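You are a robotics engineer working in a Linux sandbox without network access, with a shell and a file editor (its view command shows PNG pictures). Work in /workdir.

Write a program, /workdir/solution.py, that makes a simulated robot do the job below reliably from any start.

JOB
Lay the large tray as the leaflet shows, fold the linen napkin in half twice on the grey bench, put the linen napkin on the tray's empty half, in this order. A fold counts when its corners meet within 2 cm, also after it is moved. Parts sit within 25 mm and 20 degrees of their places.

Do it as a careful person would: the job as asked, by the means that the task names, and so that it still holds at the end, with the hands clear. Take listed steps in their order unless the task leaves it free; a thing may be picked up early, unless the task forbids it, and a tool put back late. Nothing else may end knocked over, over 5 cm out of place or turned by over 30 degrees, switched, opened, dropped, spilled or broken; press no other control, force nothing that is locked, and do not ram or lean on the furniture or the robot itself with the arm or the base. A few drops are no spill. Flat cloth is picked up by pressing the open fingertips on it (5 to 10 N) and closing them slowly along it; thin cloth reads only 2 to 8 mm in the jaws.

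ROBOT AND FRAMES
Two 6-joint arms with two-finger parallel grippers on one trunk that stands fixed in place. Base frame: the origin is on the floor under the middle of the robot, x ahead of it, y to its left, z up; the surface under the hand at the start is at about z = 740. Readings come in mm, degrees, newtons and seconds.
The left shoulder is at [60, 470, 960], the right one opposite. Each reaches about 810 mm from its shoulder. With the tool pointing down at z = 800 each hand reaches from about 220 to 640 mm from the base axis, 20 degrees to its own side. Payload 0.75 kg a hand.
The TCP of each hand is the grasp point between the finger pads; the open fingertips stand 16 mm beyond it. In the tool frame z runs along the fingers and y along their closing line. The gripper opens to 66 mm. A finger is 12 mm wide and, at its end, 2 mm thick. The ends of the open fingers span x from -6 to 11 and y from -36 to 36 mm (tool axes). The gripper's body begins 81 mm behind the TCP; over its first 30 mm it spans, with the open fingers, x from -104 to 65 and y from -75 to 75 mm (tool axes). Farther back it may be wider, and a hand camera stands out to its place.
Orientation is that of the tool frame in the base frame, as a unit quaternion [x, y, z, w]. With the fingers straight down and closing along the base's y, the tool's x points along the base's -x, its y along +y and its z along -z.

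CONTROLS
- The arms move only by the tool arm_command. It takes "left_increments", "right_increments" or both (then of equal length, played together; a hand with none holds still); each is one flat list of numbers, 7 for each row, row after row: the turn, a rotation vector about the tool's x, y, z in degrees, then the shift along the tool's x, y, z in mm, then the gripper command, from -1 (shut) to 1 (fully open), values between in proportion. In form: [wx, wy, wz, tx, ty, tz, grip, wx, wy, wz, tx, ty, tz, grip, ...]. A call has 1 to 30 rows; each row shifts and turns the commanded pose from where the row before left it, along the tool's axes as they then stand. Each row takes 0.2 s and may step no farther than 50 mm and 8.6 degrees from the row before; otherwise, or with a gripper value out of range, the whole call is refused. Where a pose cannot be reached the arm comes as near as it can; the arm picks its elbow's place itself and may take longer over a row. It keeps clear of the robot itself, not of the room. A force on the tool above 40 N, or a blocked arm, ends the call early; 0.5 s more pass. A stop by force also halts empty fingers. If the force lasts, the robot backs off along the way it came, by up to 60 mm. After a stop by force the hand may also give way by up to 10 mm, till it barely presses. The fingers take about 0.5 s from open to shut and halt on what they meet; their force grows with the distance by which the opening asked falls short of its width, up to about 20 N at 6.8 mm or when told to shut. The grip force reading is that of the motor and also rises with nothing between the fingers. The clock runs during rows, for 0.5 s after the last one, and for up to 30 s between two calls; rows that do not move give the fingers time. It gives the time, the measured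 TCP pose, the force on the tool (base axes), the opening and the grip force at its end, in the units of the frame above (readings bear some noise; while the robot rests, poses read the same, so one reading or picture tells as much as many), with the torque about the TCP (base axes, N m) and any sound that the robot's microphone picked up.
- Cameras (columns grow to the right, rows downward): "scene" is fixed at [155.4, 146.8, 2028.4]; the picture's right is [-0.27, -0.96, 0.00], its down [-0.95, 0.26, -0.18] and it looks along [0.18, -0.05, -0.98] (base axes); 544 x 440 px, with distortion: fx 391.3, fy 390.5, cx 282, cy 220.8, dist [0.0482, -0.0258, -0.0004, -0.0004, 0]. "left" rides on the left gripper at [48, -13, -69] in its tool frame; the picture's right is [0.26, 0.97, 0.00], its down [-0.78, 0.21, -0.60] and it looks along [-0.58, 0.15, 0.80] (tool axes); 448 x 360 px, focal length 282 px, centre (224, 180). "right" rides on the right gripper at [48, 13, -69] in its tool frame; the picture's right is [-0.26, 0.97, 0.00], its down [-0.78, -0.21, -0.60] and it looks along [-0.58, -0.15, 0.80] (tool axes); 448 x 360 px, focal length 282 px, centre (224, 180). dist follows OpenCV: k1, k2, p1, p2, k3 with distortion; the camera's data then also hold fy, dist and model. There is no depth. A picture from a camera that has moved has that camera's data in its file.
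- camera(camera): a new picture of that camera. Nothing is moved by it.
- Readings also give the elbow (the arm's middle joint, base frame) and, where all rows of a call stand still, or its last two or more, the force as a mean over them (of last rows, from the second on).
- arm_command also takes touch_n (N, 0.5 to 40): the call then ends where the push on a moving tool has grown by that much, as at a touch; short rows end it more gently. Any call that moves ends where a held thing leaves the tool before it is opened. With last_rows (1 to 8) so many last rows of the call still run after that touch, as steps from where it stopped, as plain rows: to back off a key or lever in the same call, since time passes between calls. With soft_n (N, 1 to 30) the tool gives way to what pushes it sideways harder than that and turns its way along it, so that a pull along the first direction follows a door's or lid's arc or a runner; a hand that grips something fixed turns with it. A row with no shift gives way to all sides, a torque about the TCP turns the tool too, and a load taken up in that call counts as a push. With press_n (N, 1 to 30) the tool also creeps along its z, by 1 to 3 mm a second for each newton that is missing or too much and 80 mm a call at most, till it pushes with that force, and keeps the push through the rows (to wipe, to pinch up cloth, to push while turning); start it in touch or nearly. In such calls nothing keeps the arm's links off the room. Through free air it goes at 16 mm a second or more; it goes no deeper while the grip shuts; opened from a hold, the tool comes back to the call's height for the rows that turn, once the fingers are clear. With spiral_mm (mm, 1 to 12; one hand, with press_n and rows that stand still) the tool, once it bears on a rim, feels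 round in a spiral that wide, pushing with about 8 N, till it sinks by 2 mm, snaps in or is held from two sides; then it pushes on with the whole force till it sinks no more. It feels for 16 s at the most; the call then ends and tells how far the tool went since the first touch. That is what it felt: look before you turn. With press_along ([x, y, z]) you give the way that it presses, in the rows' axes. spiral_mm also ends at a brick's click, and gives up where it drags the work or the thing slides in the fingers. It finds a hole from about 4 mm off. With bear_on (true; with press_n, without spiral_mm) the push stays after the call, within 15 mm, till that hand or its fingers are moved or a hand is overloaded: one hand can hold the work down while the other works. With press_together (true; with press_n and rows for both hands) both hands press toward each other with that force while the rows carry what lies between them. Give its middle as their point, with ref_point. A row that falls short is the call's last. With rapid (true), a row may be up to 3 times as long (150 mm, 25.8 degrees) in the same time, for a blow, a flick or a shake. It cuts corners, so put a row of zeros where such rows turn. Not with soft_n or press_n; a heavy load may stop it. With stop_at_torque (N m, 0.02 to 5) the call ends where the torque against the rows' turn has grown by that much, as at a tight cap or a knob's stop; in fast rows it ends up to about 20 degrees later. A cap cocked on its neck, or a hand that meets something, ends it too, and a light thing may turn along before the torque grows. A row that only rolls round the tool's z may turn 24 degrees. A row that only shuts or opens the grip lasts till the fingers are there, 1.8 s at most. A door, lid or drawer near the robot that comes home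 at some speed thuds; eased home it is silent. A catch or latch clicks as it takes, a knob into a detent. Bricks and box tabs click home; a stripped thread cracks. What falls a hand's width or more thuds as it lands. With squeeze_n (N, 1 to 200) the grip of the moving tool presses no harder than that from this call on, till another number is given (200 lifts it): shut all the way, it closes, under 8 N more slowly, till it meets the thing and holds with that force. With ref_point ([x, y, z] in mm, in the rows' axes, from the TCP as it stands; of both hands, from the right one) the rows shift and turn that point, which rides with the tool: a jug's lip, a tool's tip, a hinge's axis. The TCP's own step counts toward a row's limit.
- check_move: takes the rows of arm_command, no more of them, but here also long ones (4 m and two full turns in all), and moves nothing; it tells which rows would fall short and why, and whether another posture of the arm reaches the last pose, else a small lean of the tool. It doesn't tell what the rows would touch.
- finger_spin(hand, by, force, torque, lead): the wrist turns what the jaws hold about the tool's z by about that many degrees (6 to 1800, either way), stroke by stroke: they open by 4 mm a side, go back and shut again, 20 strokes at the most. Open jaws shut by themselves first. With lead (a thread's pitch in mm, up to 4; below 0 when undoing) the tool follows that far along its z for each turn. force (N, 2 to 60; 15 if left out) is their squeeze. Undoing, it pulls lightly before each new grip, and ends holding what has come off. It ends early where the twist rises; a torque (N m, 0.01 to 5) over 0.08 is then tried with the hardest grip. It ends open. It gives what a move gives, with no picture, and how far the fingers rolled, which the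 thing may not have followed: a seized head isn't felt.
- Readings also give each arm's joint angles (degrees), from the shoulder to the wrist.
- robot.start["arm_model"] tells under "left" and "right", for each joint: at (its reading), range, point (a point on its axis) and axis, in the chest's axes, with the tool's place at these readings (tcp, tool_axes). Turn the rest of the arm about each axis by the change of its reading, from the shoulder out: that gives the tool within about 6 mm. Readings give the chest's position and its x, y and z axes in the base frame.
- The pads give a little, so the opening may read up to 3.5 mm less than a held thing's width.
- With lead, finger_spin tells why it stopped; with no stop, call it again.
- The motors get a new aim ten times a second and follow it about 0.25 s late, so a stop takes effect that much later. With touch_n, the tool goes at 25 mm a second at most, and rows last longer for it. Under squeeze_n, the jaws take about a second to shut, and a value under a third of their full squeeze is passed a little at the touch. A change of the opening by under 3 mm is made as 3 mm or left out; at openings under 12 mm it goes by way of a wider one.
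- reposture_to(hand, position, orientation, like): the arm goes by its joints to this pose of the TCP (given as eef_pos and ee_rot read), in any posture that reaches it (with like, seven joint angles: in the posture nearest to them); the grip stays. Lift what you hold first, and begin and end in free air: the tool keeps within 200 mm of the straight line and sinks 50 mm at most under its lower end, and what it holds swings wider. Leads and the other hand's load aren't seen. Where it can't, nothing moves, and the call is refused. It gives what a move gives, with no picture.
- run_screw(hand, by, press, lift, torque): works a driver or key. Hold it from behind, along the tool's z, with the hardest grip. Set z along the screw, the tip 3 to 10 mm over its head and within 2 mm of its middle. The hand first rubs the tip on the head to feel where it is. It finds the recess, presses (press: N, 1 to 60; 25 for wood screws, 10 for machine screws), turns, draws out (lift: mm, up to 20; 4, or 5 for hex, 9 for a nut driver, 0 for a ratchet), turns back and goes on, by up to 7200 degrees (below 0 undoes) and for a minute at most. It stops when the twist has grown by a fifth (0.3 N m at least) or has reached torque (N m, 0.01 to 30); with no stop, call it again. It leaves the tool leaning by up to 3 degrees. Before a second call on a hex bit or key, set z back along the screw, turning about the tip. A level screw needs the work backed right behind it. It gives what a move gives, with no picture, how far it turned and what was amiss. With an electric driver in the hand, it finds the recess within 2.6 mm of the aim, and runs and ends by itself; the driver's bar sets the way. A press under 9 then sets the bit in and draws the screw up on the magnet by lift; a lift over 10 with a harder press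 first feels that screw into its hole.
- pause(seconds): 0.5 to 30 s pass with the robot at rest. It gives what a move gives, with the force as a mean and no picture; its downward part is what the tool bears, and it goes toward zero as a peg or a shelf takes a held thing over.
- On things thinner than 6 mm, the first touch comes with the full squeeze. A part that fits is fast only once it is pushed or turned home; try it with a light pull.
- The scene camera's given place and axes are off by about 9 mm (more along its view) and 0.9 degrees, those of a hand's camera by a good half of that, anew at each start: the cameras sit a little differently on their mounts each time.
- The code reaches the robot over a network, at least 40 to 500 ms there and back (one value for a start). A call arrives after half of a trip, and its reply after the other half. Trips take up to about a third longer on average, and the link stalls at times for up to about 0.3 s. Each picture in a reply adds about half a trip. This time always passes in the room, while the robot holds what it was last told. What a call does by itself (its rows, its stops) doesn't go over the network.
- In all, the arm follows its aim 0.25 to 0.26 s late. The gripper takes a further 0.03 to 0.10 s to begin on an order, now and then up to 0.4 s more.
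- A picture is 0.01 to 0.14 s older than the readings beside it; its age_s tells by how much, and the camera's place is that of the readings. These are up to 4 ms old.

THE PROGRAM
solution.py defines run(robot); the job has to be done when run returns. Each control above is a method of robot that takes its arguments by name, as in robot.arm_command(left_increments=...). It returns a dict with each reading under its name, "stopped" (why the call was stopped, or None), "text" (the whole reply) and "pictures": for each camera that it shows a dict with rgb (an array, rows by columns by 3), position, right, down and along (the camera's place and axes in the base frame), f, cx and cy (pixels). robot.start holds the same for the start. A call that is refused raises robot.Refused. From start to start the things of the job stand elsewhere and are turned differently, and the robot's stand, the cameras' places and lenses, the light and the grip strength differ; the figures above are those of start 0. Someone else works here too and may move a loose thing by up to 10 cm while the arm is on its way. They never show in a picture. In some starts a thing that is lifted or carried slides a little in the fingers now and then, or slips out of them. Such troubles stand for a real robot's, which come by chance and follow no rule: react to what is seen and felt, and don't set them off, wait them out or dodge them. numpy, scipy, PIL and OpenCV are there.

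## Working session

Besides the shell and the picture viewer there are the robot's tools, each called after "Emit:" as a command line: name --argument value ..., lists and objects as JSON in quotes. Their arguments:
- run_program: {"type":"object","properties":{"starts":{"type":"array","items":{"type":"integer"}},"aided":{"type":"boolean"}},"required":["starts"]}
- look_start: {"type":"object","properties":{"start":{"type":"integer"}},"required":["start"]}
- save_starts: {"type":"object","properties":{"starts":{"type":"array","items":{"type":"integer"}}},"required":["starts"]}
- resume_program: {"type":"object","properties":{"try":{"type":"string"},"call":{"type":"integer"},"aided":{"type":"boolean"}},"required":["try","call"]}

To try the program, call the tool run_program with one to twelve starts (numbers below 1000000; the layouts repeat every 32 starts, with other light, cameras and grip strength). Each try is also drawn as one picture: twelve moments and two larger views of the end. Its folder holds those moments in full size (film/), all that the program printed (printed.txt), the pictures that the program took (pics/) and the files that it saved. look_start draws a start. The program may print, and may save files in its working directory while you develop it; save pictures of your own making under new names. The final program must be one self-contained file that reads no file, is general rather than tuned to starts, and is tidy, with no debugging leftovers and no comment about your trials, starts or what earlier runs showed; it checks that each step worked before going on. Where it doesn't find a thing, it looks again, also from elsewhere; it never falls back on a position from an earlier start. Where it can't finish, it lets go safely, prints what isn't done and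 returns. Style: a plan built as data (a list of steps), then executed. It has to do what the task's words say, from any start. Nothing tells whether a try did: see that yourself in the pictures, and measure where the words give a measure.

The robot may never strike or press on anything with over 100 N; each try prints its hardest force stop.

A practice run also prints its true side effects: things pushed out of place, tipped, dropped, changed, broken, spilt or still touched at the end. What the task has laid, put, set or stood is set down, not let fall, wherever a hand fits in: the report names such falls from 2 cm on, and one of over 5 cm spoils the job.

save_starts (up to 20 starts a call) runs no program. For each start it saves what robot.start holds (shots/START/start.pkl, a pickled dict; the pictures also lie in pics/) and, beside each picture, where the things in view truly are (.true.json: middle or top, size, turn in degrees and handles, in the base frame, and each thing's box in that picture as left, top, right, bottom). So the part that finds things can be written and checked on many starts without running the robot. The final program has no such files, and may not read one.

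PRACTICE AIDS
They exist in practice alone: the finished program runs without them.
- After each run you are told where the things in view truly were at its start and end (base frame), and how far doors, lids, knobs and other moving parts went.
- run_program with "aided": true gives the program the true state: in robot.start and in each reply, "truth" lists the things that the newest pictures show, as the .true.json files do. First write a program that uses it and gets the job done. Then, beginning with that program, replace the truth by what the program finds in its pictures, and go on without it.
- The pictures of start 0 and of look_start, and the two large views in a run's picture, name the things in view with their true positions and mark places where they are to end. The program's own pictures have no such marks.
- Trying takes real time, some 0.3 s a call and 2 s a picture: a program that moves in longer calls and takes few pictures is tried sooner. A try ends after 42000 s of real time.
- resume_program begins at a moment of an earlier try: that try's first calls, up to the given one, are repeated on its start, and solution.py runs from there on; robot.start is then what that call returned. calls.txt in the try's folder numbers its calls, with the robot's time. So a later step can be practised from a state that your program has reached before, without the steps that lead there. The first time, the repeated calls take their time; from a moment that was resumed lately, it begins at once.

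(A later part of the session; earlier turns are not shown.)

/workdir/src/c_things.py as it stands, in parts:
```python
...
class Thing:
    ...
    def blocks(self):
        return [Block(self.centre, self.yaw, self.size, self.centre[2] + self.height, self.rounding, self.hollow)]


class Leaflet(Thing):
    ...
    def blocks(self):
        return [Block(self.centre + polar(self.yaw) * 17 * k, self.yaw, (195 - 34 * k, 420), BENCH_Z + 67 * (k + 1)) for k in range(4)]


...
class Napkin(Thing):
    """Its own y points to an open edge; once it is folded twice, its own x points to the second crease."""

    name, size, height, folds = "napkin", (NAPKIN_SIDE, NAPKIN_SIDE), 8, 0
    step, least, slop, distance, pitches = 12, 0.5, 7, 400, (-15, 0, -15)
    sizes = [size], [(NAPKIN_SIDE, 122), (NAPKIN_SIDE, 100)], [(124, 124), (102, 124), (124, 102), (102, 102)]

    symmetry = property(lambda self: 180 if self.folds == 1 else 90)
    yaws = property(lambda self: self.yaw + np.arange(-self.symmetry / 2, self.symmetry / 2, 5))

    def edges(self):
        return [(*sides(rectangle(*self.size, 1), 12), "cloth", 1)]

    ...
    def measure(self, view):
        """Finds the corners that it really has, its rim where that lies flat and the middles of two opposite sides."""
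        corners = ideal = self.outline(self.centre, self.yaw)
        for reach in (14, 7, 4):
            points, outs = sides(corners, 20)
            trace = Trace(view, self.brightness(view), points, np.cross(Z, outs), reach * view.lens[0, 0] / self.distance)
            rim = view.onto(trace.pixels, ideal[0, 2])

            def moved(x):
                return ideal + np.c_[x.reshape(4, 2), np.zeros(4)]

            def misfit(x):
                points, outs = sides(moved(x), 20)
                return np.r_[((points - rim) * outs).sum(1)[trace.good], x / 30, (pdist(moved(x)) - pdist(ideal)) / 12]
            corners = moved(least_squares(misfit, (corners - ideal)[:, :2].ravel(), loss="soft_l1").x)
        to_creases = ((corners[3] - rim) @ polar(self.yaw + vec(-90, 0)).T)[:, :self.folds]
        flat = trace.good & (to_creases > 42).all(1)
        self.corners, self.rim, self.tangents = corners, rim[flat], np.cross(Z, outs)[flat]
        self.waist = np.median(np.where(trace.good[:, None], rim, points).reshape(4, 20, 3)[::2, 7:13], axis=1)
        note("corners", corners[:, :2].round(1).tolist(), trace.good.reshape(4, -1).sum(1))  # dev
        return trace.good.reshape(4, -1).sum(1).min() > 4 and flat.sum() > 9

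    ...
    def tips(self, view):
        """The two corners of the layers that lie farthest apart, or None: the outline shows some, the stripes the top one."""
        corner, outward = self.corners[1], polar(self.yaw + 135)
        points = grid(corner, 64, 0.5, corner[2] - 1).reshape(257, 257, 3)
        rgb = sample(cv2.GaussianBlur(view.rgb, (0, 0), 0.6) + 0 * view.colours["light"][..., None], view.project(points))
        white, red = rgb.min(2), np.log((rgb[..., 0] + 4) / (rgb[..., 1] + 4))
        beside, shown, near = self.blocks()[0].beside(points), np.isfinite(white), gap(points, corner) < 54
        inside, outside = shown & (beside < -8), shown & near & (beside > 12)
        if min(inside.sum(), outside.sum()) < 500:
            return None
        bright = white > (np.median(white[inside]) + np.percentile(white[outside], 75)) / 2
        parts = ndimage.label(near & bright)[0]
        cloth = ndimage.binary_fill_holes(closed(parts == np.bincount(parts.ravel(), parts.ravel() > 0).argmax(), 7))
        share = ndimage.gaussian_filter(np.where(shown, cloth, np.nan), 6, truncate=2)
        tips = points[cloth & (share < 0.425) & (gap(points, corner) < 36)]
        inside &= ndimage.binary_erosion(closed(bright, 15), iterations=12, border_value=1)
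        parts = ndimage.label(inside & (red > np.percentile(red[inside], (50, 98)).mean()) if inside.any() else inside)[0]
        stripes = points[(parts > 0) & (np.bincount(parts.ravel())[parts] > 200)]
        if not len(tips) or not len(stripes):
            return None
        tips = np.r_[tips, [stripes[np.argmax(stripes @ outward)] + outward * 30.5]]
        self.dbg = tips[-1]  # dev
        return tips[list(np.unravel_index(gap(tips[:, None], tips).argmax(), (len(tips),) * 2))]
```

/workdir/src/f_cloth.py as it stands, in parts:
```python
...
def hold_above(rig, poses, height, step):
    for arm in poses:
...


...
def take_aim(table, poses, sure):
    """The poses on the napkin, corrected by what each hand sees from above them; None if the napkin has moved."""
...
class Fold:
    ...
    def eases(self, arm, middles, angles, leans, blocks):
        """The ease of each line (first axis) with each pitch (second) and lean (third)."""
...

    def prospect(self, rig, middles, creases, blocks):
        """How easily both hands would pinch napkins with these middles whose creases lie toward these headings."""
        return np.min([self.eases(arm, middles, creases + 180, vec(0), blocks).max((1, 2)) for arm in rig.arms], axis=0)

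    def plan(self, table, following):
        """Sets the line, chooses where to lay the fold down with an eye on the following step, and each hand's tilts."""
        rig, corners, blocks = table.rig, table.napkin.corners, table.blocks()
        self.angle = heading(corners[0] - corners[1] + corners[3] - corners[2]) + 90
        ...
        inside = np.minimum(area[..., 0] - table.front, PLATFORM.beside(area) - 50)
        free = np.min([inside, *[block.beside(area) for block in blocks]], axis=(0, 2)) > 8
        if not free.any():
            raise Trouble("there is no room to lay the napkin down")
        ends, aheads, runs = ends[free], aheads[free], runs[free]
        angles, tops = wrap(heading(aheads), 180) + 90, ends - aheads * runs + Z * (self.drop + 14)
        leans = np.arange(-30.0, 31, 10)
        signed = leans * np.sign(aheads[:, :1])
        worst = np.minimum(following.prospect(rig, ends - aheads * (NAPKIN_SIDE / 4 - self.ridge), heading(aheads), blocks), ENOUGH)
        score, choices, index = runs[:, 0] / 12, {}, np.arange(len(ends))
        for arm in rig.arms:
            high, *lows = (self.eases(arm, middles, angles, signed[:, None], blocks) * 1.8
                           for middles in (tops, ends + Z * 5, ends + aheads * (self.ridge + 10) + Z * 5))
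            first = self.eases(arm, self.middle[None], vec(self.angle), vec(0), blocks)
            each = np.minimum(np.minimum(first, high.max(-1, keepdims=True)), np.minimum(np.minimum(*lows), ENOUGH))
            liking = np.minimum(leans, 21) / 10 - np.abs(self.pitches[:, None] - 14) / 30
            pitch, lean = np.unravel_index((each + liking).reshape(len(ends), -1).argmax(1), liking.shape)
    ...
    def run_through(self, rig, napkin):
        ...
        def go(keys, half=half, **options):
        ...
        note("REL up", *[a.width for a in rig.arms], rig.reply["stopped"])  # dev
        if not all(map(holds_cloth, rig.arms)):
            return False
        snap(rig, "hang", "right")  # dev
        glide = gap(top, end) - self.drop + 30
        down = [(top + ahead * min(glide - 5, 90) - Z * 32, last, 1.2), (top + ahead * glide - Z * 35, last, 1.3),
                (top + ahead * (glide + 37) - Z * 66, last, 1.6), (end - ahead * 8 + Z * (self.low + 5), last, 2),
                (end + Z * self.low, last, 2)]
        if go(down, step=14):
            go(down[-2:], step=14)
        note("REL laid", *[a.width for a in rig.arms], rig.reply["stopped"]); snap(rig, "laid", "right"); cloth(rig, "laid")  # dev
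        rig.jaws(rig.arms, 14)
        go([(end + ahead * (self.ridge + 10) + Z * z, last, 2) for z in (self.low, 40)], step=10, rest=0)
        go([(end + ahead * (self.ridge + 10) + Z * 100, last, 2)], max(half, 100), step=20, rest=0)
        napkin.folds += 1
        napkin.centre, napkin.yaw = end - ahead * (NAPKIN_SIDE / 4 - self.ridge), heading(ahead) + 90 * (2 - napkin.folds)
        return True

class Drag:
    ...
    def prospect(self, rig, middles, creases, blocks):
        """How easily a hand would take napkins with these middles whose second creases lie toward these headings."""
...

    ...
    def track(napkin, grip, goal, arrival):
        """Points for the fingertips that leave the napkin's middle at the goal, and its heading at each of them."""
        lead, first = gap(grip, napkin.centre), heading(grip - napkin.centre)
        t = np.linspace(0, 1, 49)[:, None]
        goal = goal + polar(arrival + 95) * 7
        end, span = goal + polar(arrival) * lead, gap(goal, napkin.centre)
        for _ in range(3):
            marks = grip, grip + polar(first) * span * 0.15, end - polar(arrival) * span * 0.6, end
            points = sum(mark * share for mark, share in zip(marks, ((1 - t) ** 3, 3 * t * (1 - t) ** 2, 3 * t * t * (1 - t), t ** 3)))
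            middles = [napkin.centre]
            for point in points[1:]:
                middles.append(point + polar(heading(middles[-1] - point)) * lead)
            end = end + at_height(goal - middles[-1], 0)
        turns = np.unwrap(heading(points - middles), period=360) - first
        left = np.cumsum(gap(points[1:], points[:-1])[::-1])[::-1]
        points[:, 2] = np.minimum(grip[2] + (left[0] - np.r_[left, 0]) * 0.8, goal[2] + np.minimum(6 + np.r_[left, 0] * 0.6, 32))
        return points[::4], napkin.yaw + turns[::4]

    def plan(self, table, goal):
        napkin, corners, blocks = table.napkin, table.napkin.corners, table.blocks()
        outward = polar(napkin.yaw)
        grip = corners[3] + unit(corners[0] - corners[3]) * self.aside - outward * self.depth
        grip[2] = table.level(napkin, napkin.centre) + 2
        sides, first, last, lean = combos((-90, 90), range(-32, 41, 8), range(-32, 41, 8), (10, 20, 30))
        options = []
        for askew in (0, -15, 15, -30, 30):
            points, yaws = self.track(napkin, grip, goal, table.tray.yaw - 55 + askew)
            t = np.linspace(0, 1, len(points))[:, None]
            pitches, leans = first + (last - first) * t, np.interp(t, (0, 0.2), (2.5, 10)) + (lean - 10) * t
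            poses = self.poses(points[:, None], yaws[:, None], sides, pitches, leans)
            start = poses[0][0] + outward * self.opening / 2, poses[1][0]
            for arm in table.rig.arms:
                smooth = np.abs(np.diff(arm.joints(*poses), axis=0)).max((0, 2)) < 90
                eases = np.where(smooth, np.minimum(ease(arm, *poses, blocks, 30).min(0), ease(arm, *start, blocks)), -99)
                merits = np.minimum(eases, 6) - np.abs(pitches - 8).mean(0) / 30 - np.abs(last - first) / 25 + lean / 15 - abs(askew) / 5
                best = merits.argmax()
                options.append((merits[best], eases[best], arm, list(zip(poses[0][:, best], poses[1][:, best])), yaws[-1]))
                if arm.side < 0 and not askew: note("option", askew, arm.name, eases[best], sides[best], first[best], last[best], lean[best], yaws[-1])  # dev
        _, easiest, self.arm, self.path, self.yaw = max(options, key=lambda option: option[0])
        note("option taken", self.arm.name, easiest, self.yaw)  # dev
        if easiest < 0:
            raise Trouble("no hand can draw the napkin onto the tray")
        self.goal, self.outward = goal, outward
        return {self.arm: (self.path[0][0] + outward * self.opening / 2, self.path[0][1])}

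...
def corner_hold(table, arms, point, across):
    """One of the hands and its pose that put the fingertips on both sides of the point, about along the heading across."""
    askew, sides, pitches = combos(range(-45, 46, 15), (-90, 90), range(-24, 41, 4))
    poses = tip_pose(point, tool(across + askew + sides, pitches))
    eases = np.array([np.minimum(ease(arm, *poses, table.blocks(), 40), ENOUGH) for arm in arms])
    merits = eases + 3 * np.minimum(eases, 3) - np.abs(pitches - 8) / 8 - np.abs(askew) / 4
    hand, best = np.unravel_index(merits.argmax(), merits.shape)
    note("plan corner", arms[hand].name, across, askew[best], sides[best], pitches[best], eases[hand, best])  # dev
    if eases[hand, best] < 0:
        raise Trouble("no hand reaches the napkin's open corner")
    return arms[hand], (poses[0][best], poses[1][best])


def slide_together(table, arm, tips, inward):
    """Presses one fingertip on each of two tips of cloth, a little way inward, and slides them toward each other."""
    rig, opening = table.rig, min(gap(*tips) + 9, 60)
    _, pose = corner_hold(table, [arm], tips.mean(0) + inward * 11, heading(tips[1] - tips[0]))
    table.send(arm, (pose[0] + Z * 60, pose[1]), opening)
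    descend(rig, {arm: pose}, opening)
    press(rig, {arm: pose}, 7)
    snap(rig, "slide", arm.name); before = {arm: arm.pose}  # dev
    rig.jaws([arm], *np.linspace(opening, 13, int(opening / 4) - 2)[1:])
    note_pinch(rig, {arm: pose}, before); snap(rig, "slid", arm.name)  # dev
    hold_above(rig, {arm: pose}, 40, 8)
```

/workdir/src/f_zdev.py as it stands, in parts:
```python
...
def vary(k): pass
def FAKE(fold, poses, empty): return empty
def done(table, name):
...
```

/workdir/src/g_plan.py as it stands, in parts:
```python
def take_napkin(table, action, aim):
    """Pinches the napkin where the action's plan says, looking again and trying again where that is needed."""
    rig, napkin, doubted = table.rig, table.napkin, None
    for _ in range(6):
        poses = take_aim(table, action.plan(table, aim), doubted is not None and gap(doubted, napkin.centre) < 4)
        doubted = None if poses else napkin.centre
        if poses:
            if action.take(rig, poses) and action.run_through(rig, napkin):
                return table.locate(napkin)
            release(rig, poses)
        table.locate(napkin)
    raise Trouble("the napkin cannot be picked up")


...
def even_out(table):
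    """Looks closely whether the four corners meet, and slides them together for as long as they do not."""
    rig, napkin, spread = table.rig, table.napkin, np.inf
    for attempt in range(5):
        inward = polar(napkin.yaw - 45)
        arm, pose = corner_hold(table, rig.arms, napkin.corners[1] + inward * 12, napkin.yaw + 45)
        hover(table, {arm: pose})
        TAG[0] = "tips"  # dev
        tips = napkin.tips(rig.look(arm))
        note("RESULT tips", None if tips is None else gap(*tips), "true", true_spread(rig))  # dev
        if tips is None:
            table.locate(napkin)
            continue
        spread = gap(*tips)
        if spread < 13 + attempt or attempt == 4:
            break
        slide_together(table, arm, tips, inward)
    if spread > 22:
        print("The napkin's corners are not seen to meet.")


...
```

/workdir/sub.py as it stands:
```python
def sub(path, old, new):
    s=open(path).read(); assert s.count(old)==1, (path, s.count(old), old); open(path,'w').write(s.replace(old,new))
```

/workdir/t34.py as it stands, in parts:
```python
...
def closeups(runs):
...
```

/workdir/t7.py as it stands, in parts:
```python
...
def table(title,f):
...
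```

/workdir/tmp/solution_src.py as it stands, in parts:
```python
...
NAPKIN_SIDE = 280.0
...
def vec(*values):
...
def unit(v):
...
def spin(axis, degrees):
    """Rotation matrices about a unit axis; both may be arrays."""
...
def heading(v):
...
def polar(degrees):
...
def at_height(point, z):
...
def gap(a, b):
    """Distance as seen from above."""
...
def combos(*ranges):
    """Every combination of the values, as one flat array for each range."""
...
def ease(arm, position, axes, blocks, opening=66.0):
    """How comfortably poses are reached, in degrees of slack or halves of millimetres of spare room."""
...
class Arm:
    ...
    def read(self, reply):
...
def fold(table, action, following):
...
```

View /workdir/tmp/a.png

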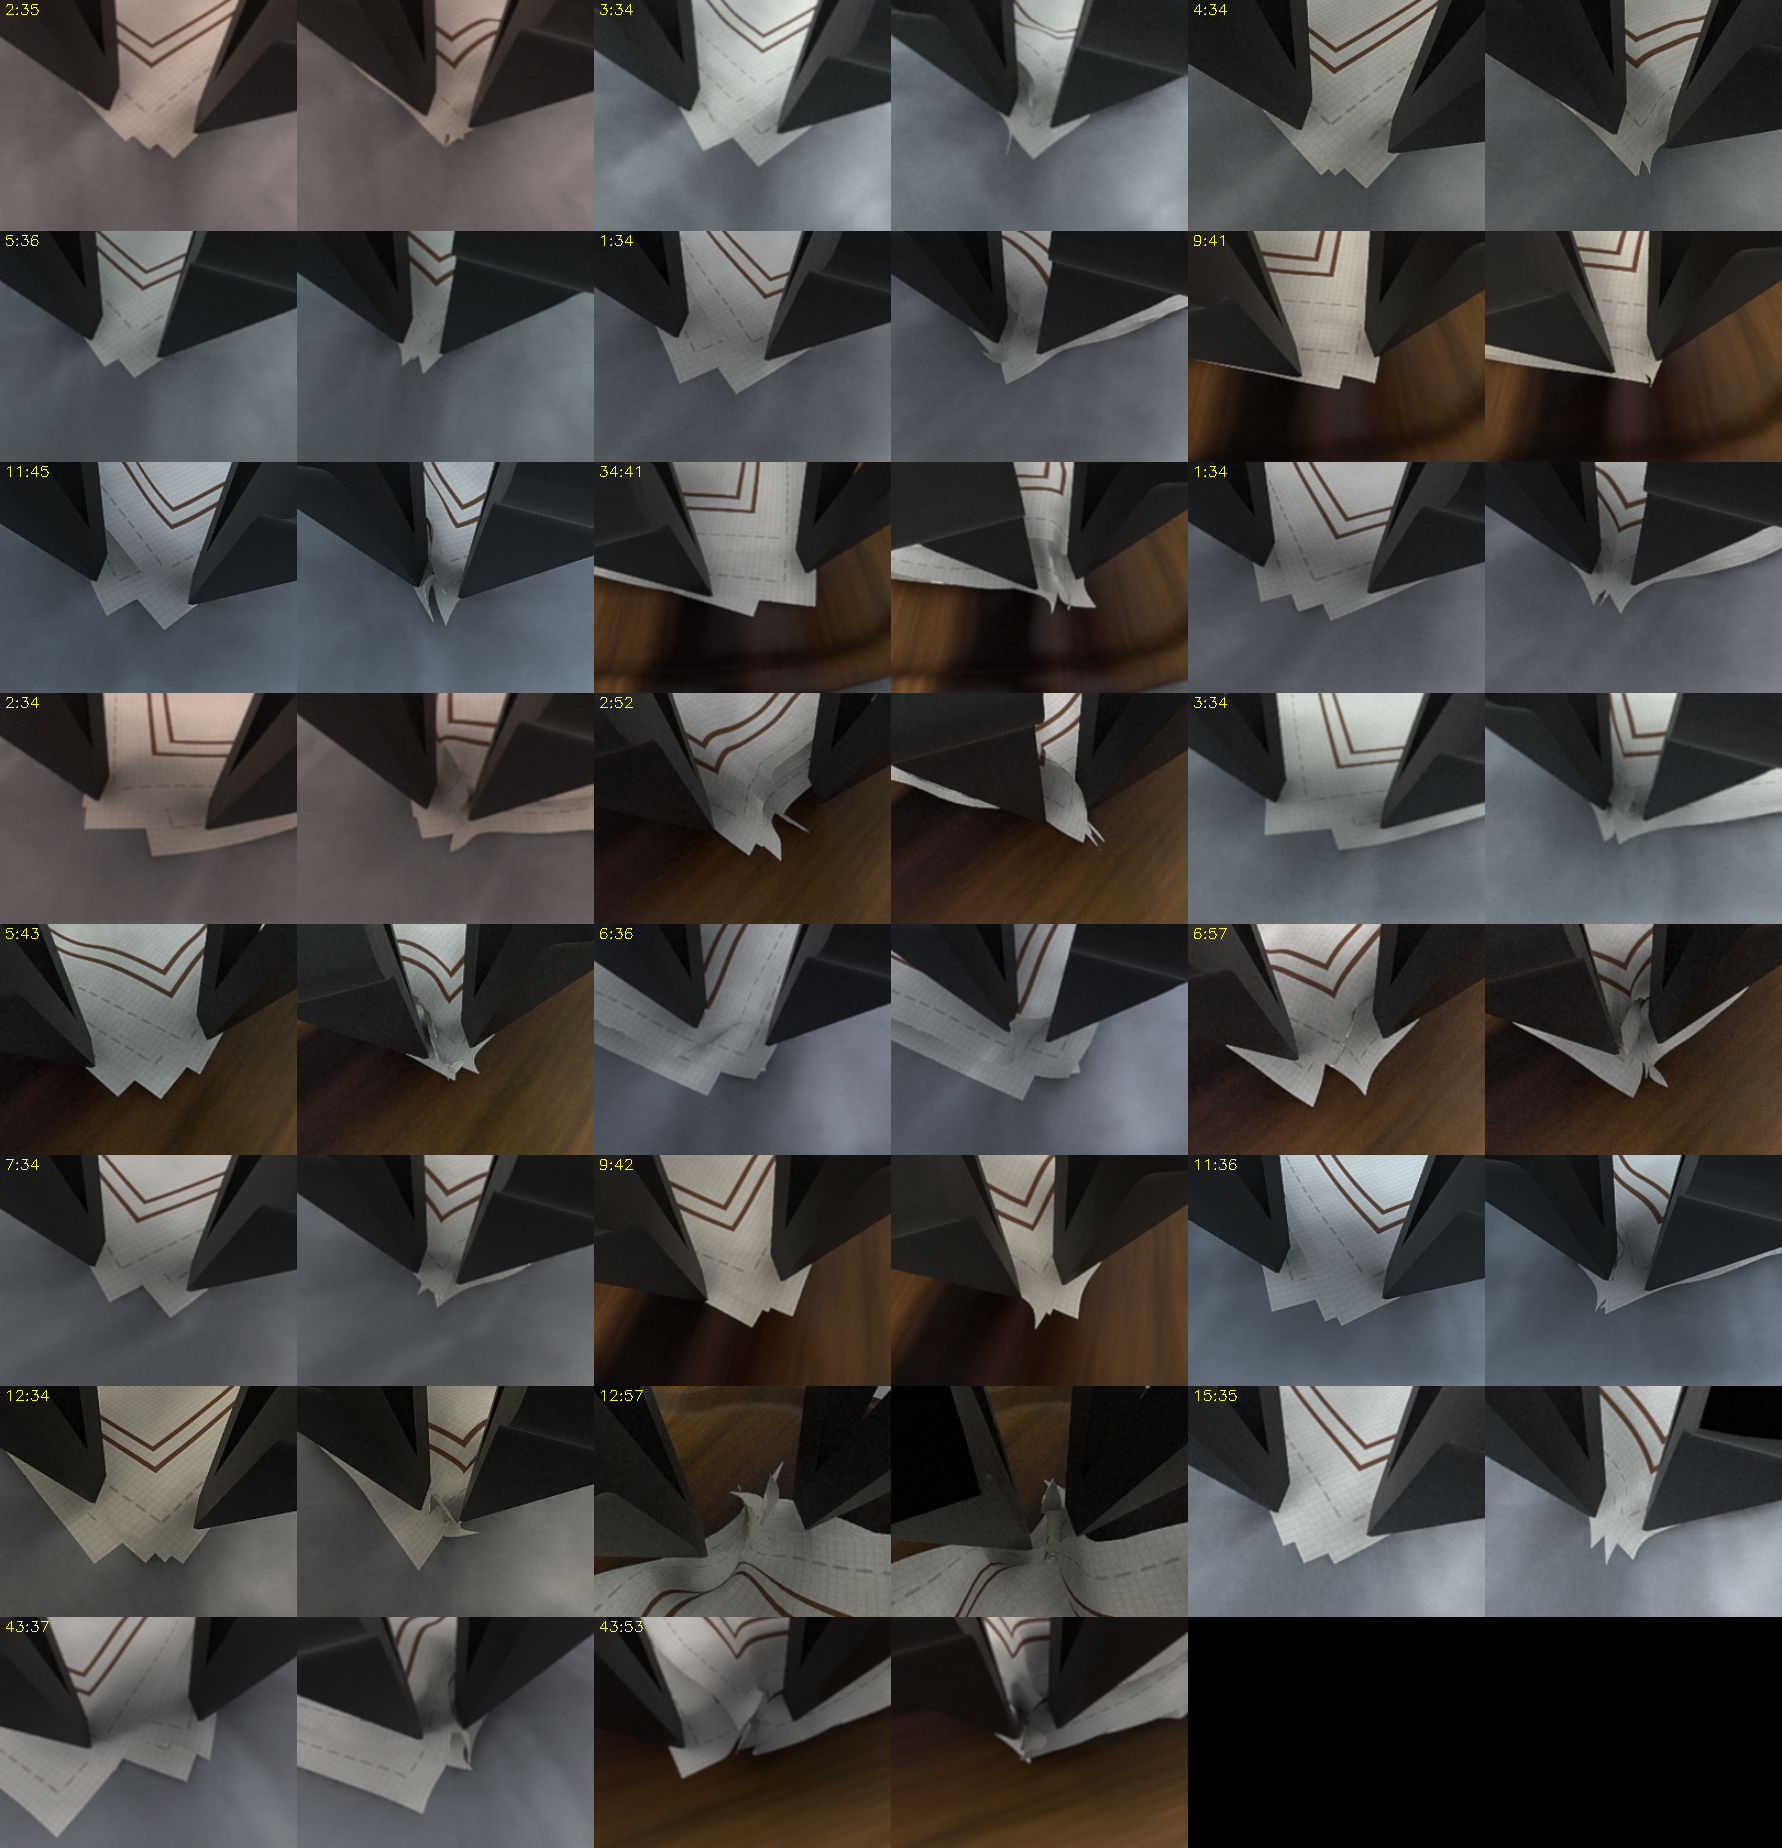

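```bash
cd /workdir && sed -n '/pic 46/,$p' runs/035_start1/notes.txt | grep -v "napkin seen\|option " | cut -c1-170 | head -60; echo; sed -n '/pic 40/,$p' runs/035_start3/notes.txt | cut -c1-200; cat dry.py | head -70
```

```text
pic 46 right locate tray None
see tray 0.77 [ 440.2 -415.1  740. ] 0.0
ERR tray [ 0.2 -0.1  0. ] 0
pic 47 right locate napkin None
see napkin 0.52 [438.2  18.8 740. ] 3.44
corners [[473.5, 85.4], [388.3, 50.9], [376.7, -43.2], [500.6, -42.0]] [17 17 20 19]
ERR napkin [ 6.2 14.8  0. ] 
pic 48 right hover napkin None
as seen [1.2 9.3 0. ] 9 21
pic 49 right locate napkin None
see napkin 0.53 [429.2   6.8 740. ] 13.44
corners [[471.3, 87.2], [382.5, 44.4], [377.1, -44.2], [502.4, -42.2]] [17 14 20 17]
ERR napkin [-2.8  2.8  0. ] 
pic 50 right hover napkin None
as seen [-5.   3.5  0. ] 6 19
pic 51 right locate napkin None
see napkin 0.46 [424.8  18.  740. ] 2.81
see napkin 0.58 [439.8   9.8 740. ] 13.12
corners [[473.0, 87.5], [389.9, 49.0], [376.8, -43.4], [501.8, -41.7]] [19 15 20 18]
ERR napkin [7.8 5.8 0. ] 
pic 52 right hover napkin None
as seen [1.5 8.5 0. ] 7 22
pic 53 right locate napkin None
see napkin 0.52 [438.2  18.8 740. ] 3.44
corners [[473.6, 85.9], [386.2, 49.5], [376.7, -43.6], [499.8, -42.3]] [18 14 20 17]
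ERR napkin [ 6.2 14.8  0. ] 
pic 54 right hover napkin None
as seen [1.5 8.9 0. ] 9 21
pic 55 right locate napkin None
see napkin 0.5 [429.2   6.8 740. ] 13.12
corners [[470.5, 85.1], [381.4, 45.6], [377.6, -44.0], [504.2, -43.0]] [18 13 19 18]
ERR napkin [-2.8  2.8  0. ] 
pic 56 right hover napkin None
as seen [-5.8  4.6  0. ] 7 20
pic 57 right locate napkin None
see napkin 0.49 [429.2   6.8 740. ] 13.12
see napkin 0.58 [439.8   9.8 740. ] 12.81
corners [[472.9, 87.7], [389.9, 48.2], [377.2, -43.4], [501.8, -41.9]] [18 14 20 18]
ERR napkin [7.8 5.8 0. ] 
pic 58 right hover napkin None
as seen [ 2.3 10.7  0. ] 10 20
pic 59 right locate napkin None
see napkin 0.54 [439.   18.8 740. ] 3.44
corners [[472.9, 86.2], [387.3, 49.1], [376.4, -43.8], [500.5, -42.4]] [18 13 20 17]
ERR napkin [ 7.  14.8  0. ] 
TROUBLE put the napkin on the tray's empty half the napkin cannot be picked up
pic 60 scene final None

pic 40 right locate tray None
see tray 0.5 [ 389.5 -166.6  740. ] -1.5
ERR tray [-0.5 -1.6  0. ] -2
pic 41 right locate napkin None
see napkin 0.59 [415.8  94.  740. ] 12.5
corners [[470.6, 165.9], [367.9, 143.7], [359.7, 47.2], [480.6, 43.8]] [20 20 19 18]
ERR napkin [-11.2   0.    0. ] 
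  napkin seen [[365, 146, 740], [370, 140, 744], [369, 143, 742], [365, 139, 741]] 760.0 0.18 [[365, 146], [366, 42], [479, 45], [472, 164]]
option 0 right -6.56 90.0 40.0 40.0 30.0 -18.83
option taken right -6.56 -18.83
TROUBLE put the napkin on the tray's empty half no hand can draw the napkin onto the tray
pic 42 scene final None
"""Kinematic dry run of solution.py with perception replaced by the start's truth and the program's own beliefs."""
import sys,os,time
from fake import *
for n in sys.argv[1:]:
    G={'__name__':'sol'}; exec(compile(open('solution.py').read(),'solution.py','exec'),G)
    f=Fake(int(n),G); T=f.start['truth']; A=np.array
    def see(self,th,view,around,reach):
        if th.centre is None:
            p=G['true_place'](T,th.name); b=G['thing'](T,'grey bench')['top']
            if th.name=='tray': p=A([b[0]-170,b[1]-265,740.]),0.
            if th.name=='leaflet' and not p: p=A([780,b[1]-250,740.]),0.
            if th.name=='napkin': c=A(G['thing'](T,'linen napkin')['own_corners']); p=p[0],G['wrap'](G['heading'](c[0]-c[1]),90)
            th.centre,th.yaw=p[0],G['wrap'](p[1],th.symmetry)
            if th.name=='sugar sachet': th.holder.centre,th.holder.yaw=th.centre,th.yaw
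        th.centre=G['at_height'](th.centre,self.level(th,th.centre))
        if th.name=='napkin': th.size=th.sizes[th.folds][0]; th.corners=th.outline(th.centre,th.yaw); th.waist=(th.corners[::2]+th.corners[1::2])/2
        return True
    G['Table'].see=see; G['Thing'].still_there=lambda *a:True; G['front_edge']=lambda t:t.tray.centre[0]-194; G['Napkin'].as_seen=lambda s,v,p:p
    G['Napkin'].tips=lambda s,v:s.corners[1]+np.array([[-1],[1]])*G['polar'](s.yaw+45*(int(n)%4))*(10 if setattr(s,'n',getattr(s,'n',0)+1) or s.n%2 else 3)
    G['calibrate']=lambda t:see(t,t.napkin,0,0,0)
    G['report']=lambda *a:0
    os.chdir('tmp'); t0=time.time(); G['run'](f); os.chdir('..')
    print(n,'t',round(f.t),'calls',f.calls,f'cpu {time.time()-t0:.0f}')
    for x in G['NOTES']:
        if x.startswith(('Trace','plan','TROUBLE','option taken','lean','STOP')): print('    ',x.split('tool')[0][:900 if x[0]=='T' else 150])
```

```bash
cd /workdir && cp -r src src_035 && python3 - <<'EOF'
from sub import sub
sub('src/c_things.py','''        tips = points[cloth & (share < 0.425) & (gap(points, corner) < 36)]
        inside &=''','''        tips = points[cloth & (share < 0.425) & (gap(points, corner) < 36)]
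        self.dbg0 = tips  # dev
        inside &=''')
EOF
cat > t38.py <<'EOF'
from t34 import *
prev=None; out=[]
for name,n,v,own in closeups(sys.argv[1:]):
    s=name.split(':')[0]; first=s!=prev; prev=s
    n.dbg0=[]; t=n.tips(v)
    o=pdist(n.dbg0[:,:2]).max() if len(n.dbg0)>1 else -1
    if first: out.append('\n'+s)
    out.append(f"{'T' if n.centre[2]>745 else ''}{pdist(own).max():.0f},{pdist(own[:,:2]).max():.0f}/{o:.0f},{-1 if t is None else gap(*t):.0f}")
print(' '.join(out))
EOF
python3 t38.py 032 034 035
```

```text
032/0 7,7/2,5 T8,8/10,10 
032/2 15,15/16,16 10,10/5,5 T11,10/11,11 
032/3 23,23/20,21 21,21/12,16 
032/4 12,12/14,14 5,5/6,8 T5,4/4,6 
032/5 9,9/12,12 7,7/9,9 T10,10/11,13 
032/15 7,7/7,7 T6,6/3,4 
034/1 26,25/20,20 19,13/3,8 T19,12/3,13 
034/3 26,26/6,24 T33,33/11,30 
034/4 14,12/1,9 T21,20/2,16 
034/9 22,22/8,22 T27,27/14,27 T22,21/22,22 T10,10/3,12 
034/11 17,16/19,19 8,7/5,5 
034/34 17,17/11,14 T29,29/21,28 T23,23/12,26 
035/0 142,142/2,2 T179,179/-1,-1 T179,179/-1,-1 T179,179/-1,-1 T179,179/-1,-1 T179,179/-1,-1 
035/1 22,22/24,24 9,9/13,15 6,6/6,17 8,7/25,25 15,14/14,20 
035/2 26,26/23,23 25,24/19,22 19,19/22,25 16,16/7,13 T18,16/13,18 T14,13/9,13 T15,15/10,15 T19,19/16,22 T16,16/7,15 
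035/3 23,22/27,27 11,11/10,20 9,8/7,9 
035/5 14,14/12,12 T24,24/27,27 T16,10/12,12 
035/6 T17,17/12,12 T24,21/17,17 18,10/10,10 T19,15/17,17 T26,17/12,12 
035/7 20,20/20,20 10,10/10,10 T13,13/4,8 
035/9 9,8/3,5 T12,12/15,15 T11,11/13,13 
035/11 T24,24/22,22 10,9/16,16 12,12/6,16 T19,19/2,15 
035/12 22,21/21,21 20,19/19,19 20,11/15,27 21,14/13,27 23,15/5,20 T21,17/15,21 T22,21/13,25 T20,19/7,16 
035/15 15,15/15,15 9,9/10,10 T13,13/13,14 
035/43 47,47/3,-1 47,47/13,24 23,23/34,34 32,27/16,25 18,18/19,19 T23,21/26,26 T16,11/4,11 T16,11/14,14
```

```bash
cd /workdir && python3 - <<'EOF'
from sub import sub
sub('src/c_things.py','''        self.dbg0 = tips  # dev
''','')
sub('src/c_things.py','''    name, size, height, folds = "napkin", (NAPKIN_SIDE, NAPKIN_SIDE), 8, 0
''','''    name, size, height, folds, slides = "napkin", (NAPKIN_SIDE, NAPKIN_SIDE), 8, 0, 0
''')
sub('src/c_things.py','''        self.corners, self.rim, self.tangents = corners, rim[flat], np.cross(Z, outs)[flat]
''','''        self.corners, self.rim, self.tangents = corners, rim[flat], np.cross(Z, outs)[flat]
        if self.folds == 2:
            self.centre, self.yaw = at_height(corners.mean(0), self.centre[2]), heading(corners[3] - corners[1]) + 45
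''')
sub('src/f_cloth.py','''np.abs(pitches - 8) / 8 - np.abs(askew) / 4''','''np.abs(pitches - 16) / 8 - np.abs(askew) / 4''')
sub('src/f_cloth.py','''    rig, opening = table.rig, min(gap(*tips) + 9, 60)
    _, pose = corner_hold(table, [arm], tips.mean(0) + inward * 11, heading(tips[1] - tips[0]))''','''    rig, opening = table.rig, min(gap(*tips) + 8, 60)
    _, pose = corner_hold(table, [arm], tips.mean(0) + inward * 6.5, heading(tips[1] - tips[0]))''')
sub('src/f_cloth.py','''np.linspace(opening, 13, int(opening / 4) - 2)[1:])''','''np.linspace(opening, 13.5, int(opening / 4) - 2)[1:])''')
sub('src/f_cloth.py','''    hold_above(rig, {arm: pose}, 40, 8)
''','''    hold_above(rig, {arm: pose}, 40, 8)
    table.napkin.slides += 1
''') if False else None
s=open('src/f_cloth.py').read().rstrip('\n')+'\n    table.napkin.slides += 1\n'; open('src/f_cloth.py','w').write(s)
sub('src/f_cloth.py','''    def prospect(self, rig, middles, creases, blocks):
        """How easily both hands would pinch napkins with these middles whose creases lie toward these headings."""
        return np.min([self.eases(arm, middles, creases + 180, vec(0), blocks).max((1, 2)) for arm in rig.arms], axis=0)
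''','''    def prospect(self, table, middles, creases):
        """How easily both hands would pinch napkins with these middles whose creases lie toward these headings."""
        return np.min([self.eases(arm, middles, creases + 180, vec(0), table.blocks()).max((1, 2)) for arm in table.rig.arms], axis=0)
''')
sub('src/f_cloth.py','''following.prospect(rig, ends - aheads * (NAPKIN_SIDE / 4 - self.ridge), heading(aheads), blocks)''','''following.prospect(table, ends - aheads * (NAPKIN_SIDE / 4 - self.ridge), heading(aheads))''')
sub('src/f_cloth.py','''    def prospect(self, rig, middles, creases, blocks):
        """How easily a hand would take napkins with these middles whose second creases lie toward these headings."""
        grips = middles + spin(Z, creases) @ vec(50, self.aside - 62, 0)
        sides, pitches = combos((-90, 90), range(-8, 41, 8))
        return np.max([ease(arm, *self.poses(grips[:, None], creases[:, None], sides, pitches, 4), blocks, 30).max(1)
                       for arm in rig.arms], axis=0)
''','''    def prospect(self, table, middles, creases):
        """How easily the hand by the tray would take napkins with these middles whose second creases lie toward these headings."""
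        arm = min(table.rig.arms, key=lambda arm: gap(arm.shoulder, table.tray.centre))
        grips = middles + spin(Z, creases) @ vec(55, self.aside - 58, 0)
        sides, pitches = combos((-90, 90), range(-8, 41, 8))
        return ease(arm, *self.poses(grips[:, None], creases[:, None], sides, pitches, 4), table.blocks(), 30).max(1)
''')
sub('src/f_cloth.py','''        outward = polar(napkin.yaw)
        grip = corners[3] + unit(corners[0] - corners[3]) * self.aside - outward * self.depth
''','''        crease = unit(corners[0] - corners[3])
        outward = np.cross(crease, Z)
        grip = corners[3] + crease * self.aside - outward * self.depth
''')
sub('src/g_plan.py','''    rig, napkin, doubted = table.rig, table.napkin, None
    for _ in range(6):
        poses = take_aim(table, action.plan(table, aim), doubted is not None and gap(doubted, napkin.centre) < 4)
        doubted = None if poses else napkin.centre
''','''    rig, napkin, doubted = table.rig, table.napkin, None
    for _ in range(6):
        poses = take_aim(table, action.plan(table, aim), doubted is not None and gap(doubted, napkin.centre) < 12)
        doubted = None if poses else napkin.centre
''')
sub('src/g_plan.py','''    for attempt in range(5):
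        inward''','''    for last in (False, False, False, True):
        inward''')
sub('src/g_plan.py','''        if spread < 13 + attempt or attempt == 4:''','''        if last or spread < min(15 + 3 * napkin.slides, 20):''')
EOF
grep -n "yaw" src/f_cloth.py | head -30; cat fake.py | head -60
```

```text
234:        napkin.centre, napkin.yaw = end - ahead * (NAPKIN_SIDE / 4 - self.ridge), heading(ahead) + 90 * (2 - napkin.folds)
246:    def poses(points, yaws, sides, pitches, leans):
247:        return tip_pose(points, leaning(polar(yaws), leans) @ tool(yaws + sides, pitches))
273:        return points[::4], napkin.yaw + turns[::4]
284:            points, yaws = self.track(napkin, grip, goal, table.tray.yaw - 55 + askew)
287:            poses = self.poses(points[:, None], yaws[:, None], sides, pitches, leans)
294:                options.append((merits[best], eases[best], arm, list(zip(poses[0][:, best], poses[1][:, best])), yaws[-1]))
295:                if arm.side < 0 and not askew: note("option", askew, arm.name, eases[best], sides[best], first[best], last[best], lean[best], yaws[-1])  # dev
296:        _, easiest, self.arm, self.path, self.yaw = max(options, key=lambda option: option[0])
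297:        note("option taken", self.arm.name, easiest, self.yaw)  # dev
313:        rig.follow({arm: [(position + polar(self.yaw) * 24 + Z * z, axes) for z in (2, 80)]}, step=10)
314:        napkin.centre, napkin.yaw = (self.goal, self.yaw) if held else (position - polar(napkin.yaw - 55) * 50, napkin.yaw)
"""Offline dry run of solution.py's motion with a kinematic stand-in (pictures and truth stay those of the start)."""
import pickle,sys,numpy as np,json,glob
from scipy.spatial.transform import Rotation as R
import os
def truth(n):
    T={}
    for f in sorted(glob.glob('/workdir/shots/*/**/*.true.json',recursive=True)):
        if int(f.split('/')[3])%32==n%32:
            j=json.load(open(f))
            for t in (j if isinstance(j,list) else j['things']): T.setdefault(t['name'],t)
    return T
class Fake:
    class Refused(Exception): pass
    def __init__(s,n,G):
        s.start=pickle.load(open(f'shots/{n}/start.pkl','rb')); s.start['truth']=list(truth(n).values()); s.G=G; s.t=0; s.calls=0; s.told=set(); s.thick=1.6
        s.arms={k:G['Arm'](k,s.start) for k in ('left','right')}; s.p={k:a.reading for k,a in s.arms.items()}; s.grip={k:1 for k in s.arms}
    def reply(s):
        r=dict(stopped=None,time_s=s.t,text='')
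        for k,a in s.arms.items():
            q=a.joints(*s.p[k]); r.update({k+'_eef_pos':s.p[k][0],k+'_ee_rot':R.from_matrix(s.p[k][1]).as_quat(),k+'_joint angles':np.insert(q,2,0),k+'_width':max(s.thick,(s.grip[k]+1)*33),k+'_contact_force':[0,0,0],k+'_finger_force':10})
        return r
    def arm_command(s,**kw):
        s.calls+=1
        if 'squeeze_n' in kw: s.thick=49 if kw['squeeze_n']<20 else 1.6
        for k,a in s.arms.items():
            rows=np.reshape(kw.get(k+'_increments',[]),(-1,7))
            for r in rows:
                assert np.linalg.norm(r[:3])<=8.6 and np.linalg.norm(r[3:6])<=50,r
                p,m=s.p[k]; q0=a.joints(p,m); s.p[k]=p+m@r[3:6],m@R.from_rotvec(np.radians(r[:3])).as_matrix(); s.grip[k]=r[6]
                sl=a.slack(*s.p[k]); dq=np.abs(a.joints(*s.p[k])-q0).max()
                if (sl<-1 or dq>40) and s.calls not in s.told: s.told.add(s.calls); print('call',s.calls,k,'slack %.1f dq %.0f'%(sl,dq),np.round(s.p[k][0]))
        s.t+=0.5+0.2*max(len(kw.get(k+'_increments',[]))//7 for k in s.arms)
        return s.reply()
    def camera(s,camera): return dict(pictures={camera:s.start['pictures'][camera]},truth=s.start['truth'])
```

```bash
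cd /workdir && python3 - <<'EOF'
from sub import sub
sub('src/f_cloth.py','''"""Points for the fingertips that leave the napkin's middle at the goal, and its heading at each of them."""''','''"""Points for the fingertips that leave the napkin's middle at the goal, and how far it has turned at each of them."""''')
sub('src/f_cloth.py','''        return points[::4], napkin.yaw + turns[::4]''','''        return points[::4], turns[::4]''')
sub('src/f_cloth.py','''            points, yaws = self.track(napkin, grip, goal, table.tray.yaw - 55 + askew)
            t = np.linspace(0, 1, len(points))[:, None]
''','''            points, turns = self.track(napkin, grip, goal, table.tray.yaw - 55 + askew)
            yaws, t = heading(outward) + turns, np.linspace(0, 1, len(points))[:, None]
''')
sub('src/f_cloth.py','''        if go(down, step=14):
''','''        down = CRAB(self, down)  # dev
        if go(down, step=14):
''')
sub('src/f_zdev.py','''def FAKE(''','''def CRAB(fold, down): return down
def FAKE(''')
EOF
cp exp.py exp35.py
cat > exp.py <<'EOF'
def vary(k): VARIANT.update(crab=(0, 15)[k % 2], taut=(0, 2)[k // 2 % 2])
_make_plan = make_plan
def make_plan(table):
    plan = _make_plan(table)
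    plan[6][2].taut = VARIANT['taut']
    return plan
def CRAB(fold, down):
    if fold.widest > 100: return down
    left = np.cross(Z, fold.ahead)
    return [(p - left * np.tan(np.radians(VARIANT['crab'])) * min((fold.end - p) @ fold.ahead, 70), *rest) for p, *rest in down]
EOF
./mk.sh exp.py && (python3 dry.py 0 1 2 3 4 5 6 7 > tmp/d1.txt 2>&1 & python3 dry.py 8 9 10 11 12 13 14 15 > tmp/d2.txt 2>&1; wait); cat tmp/d1.txt tmp/d2.txt | grep -v "plan corner\|lean changed\|plan s\|plan cup" | cut -c1-170
```

```text
0 t 380 calls 145 cpu 16
     plan fold [400. -50. 740.] 92.05 to [400.  20. 740.] 5.0 [ -4.  30. -30.] [12. 30. 20.] ease 9.0 run 185.0 half 124.0
     plan fold [395.8  68.3 740. ] 95.0 to [470. -60. 740.] 90.0 [36. 30.  0.] [36. 30. 20.] ease 9.0 run 230.0 half 47.0
     option taken right 7.02 -18.33
1 t 379 calls 143 cpu 15
     plan fold [450. -50. 740.] 92.05 to [ 400. -120.  740.] 165.0 [ 12. -30.  10.] [ -4. -30. -20.] ease 9.0 run 145.0 half 124.0
     plan fold [412.6 -73.2 740. ] 75.0 to [470. -60. 740.] 90.0 [36. 30.  0.] [36. 30. 20.] ease 6.82 run 230.0 half 47.0
     option taken right 7.37 -13.61
2 t 359 calls 142 cpu 15
     plan fold [450.  50. 740.] 92.05 to [440.  40. 740.] 15.0 [  0.  30. -30.] [12. 30. 30.] ease 7.25 run 185.0 half 124.0
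     plan fold [427.4  86.8 740. ] 105.0 to [470.  40. 740.] 90.0 [36. 30. 20.] [44. 30. 10.] ease 7.15 run 230.0 half 47.0
     option taken right 6.37 -13.61
3 t 390 calls 150 cpu 12
     plan fold [343. 234. 740.] 89.59 to [400.  80. 740.] 5.0 [ -4.  30. -10.] [20. 30. 20.] ease 4.6 run 145.0 half 124.0
     plan fold [395.8 128.3 740. ] 95.0 to [470. 100. 740.] 75.0 [36. 30. 10.] [36. 30. 10.] ease 4.49 run 230.0 half 47.0
     option taken right 7.18 -24.37
4 t 350 calls 132 cpu 14
     plan fold [ 481. -106.  740.] 92.45 to [ 400. -120.  740.] 165.0 [ 16. -30.  20.] [ -4. -30. -20.] ease 8.24 run 145.0 half 124.0
     plan fold [412.6 -73.2 740. ] 75.0 to [470. -60. 740.] 90.0 [36. 30.  0.] [36. 30. 20.] ease 9.0 run 230.0 half 47.0
     option taken right 7.38 -11.82
5 t 378 calls 143 cpu 16
     plan fold [400.   0. 740.] 92.05 to [400.  20. 740.] 5.0 [ -4.  30. -30.] [12. 30. 20.] ease 9.0 run 185.0 half 124.0
     plan fold [395.8  68.3 740. ] 95.0 to [470.  20. 740.] 75.0 [36. 30.  0.] [36. 30. 20.] ease 9.0 run 230.0 half 47.0
     option taken right 6.37 -14.41
6 t 338 calls 130 cpu 14
     plan fold [ 450. -100.  740.] 92.05 to [ 400. -120.  740.] 165.0 [ 12. -30.  10.] [ -4. -30. -20.] ease 9.0 run 145.0 half 124.0
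     plan fold [412.6 -73.2 740. ] 75.0 to [470. -60. 740.] 90.0 [36. 30.  0.] [36. 30. 20.] ease 9.0 run 230.0 half 47.0
     option taken right 7.36 -11.82
7 t 336 calls 123 cpu 12
     plan fold [ 450. -150.  740.] 92.05 to [ 400. -120.  740.] 165.0 [ 16. -30.  10.] [  0. -30. -20.] ease 5.12 run 145.0 half 124.0
     plan fold [412.6 -73.2 740. ] 75.0 to [470. -60. 740.] 90.0 [36. 30.  0.] [36. 30. 20.] ease 9.0 run 230.0 half 47.0
     option taken right 7.4 -10.42
8 t 350 calls 132 cpu 16
     plan fold [450. -50. 740.] 92.05 to [ 400. -120.  740.] 165.0 [ 12. -30.  10.] [  0. -30. -20.] ease 8.92 run 145.0 half 124.0
     plan fold [412.6 -73.2 740. ] 75.0 to [470. -60. 740.] 90.0 [36. 30.  0.] [36. 30. 20.] ease 6.82 run 230.0 half 47.0
     option taken right 7.42 -13.61
9 t 361 calls 141 cpu 15
     plan fold [442.  42. 740.] 95.32 to [440.  40. 740.] 15.0 [  0.  30. -30.] [12. 30. 30.] ease 7.22 run 185.0 half 124.0
     plan fold [427.4  86.8 740. ] 105.0 to [470.  40. 740.] 90.0 [36. 30. 20.] [44. 30. 10.] ease 7.12 run 230.0 half 47.0
     option taken right 6.37 -13.61
10 t 378 calls 145 cpu 17
     plan fold [381. -53. 740.] 87.14 to [400.  20. 740.] 5.0 [ -4.  30. -30.] [12. 30. 20.] ease 9.0 run 185.0 half 124.0
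     plan fold [395.8  68.3 740. ] 95.0 to [470. -60. 740.] 90.0 [36. 30.  0.] [36. 30. 20.] ease 9.0 run 230.0 half 47.0
     option taken right 7.02 -18.33
11 t 379 calls 143 cpu 19
     plan fold [386.  16. 740.] 93.08 to [400.  20. 740.] 5.0 [ -4.  30. -30.] [12. 30. 20.] ease 9.0 run 185.0 half 124.0
     plan fold [395.8  68.3 740. ] 95.0 to [470. -40. 740.] 105.0 [36. 30. 20.] [36. 30.  0.] ease 9.0 run 230.0 half 47.0
     option taken right 7.02 -23.28
12 t 352 calls 132 cpu 14
     plan fold [489. -82. 740.] 100.27 to [ 400. -120.  740.] 165.0 [ 12. -30.  10.] [ -4. -30. -20.] ease 9.0 run 145.0 half 124.0
     plan fold [412.6 -73.2 740. ] 75.0 to [470. -60. 740.] 90.0 [36. 30.  0.] [36. 30. 20.] ease 9.0 run 230.0 half 47.0
     option taken right 7.34 -11.82
13 t 348 calls 133 cpu 14
     plan fold [466. -80. 740.] 93.9 to [ 400. -120.  740.] 165.0 [ 12. -30.  10.] [  0. -30. -20.] ease 8.96 run 145.0 half 124.0
     plan fold [412.6 -73.2 740. ] 75.0 to [470. -60. 740.] 90.0 [36. 30.  0.] [36. 30. 20.] ease 9.0 run 230.0 half 47.0
     option taken right 7.4 -11.82
14 t 380 calls 145 cpu 16
     plan fold [375. -53. 740.] 85.91 to [400.  20. 740.] 5.0 [ -4.  30. -30.] [12. 30. 20.] ease 9.0 run 185.0 half 124.0
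     plan fold [395.8  68.3 740. ] 95.0 to [470. -60. 740.] 90.0 [36. 30.  0.] [36. 30. 20.] ease 9.0 run 230.0 half 47.0
     option taken right 7.02 -18.33
15 t 367 calls 143 cpu 14
     plan fold [450.  50. 740.] 92.05 to [440.  40. 740.] 15.0 [  0.  30. -30.] [12. 30. 30.] ease 7.26 run 185.0 half 124.0
     plan fold [427.4  86.8 740. ] 105.0 to [470.  40. 740.] 90.0 [36. 30. 20.] [44. 30. 10.] ease 7.16 run 230.0 half 47.0
     option taken right 6.37 -13.61
```

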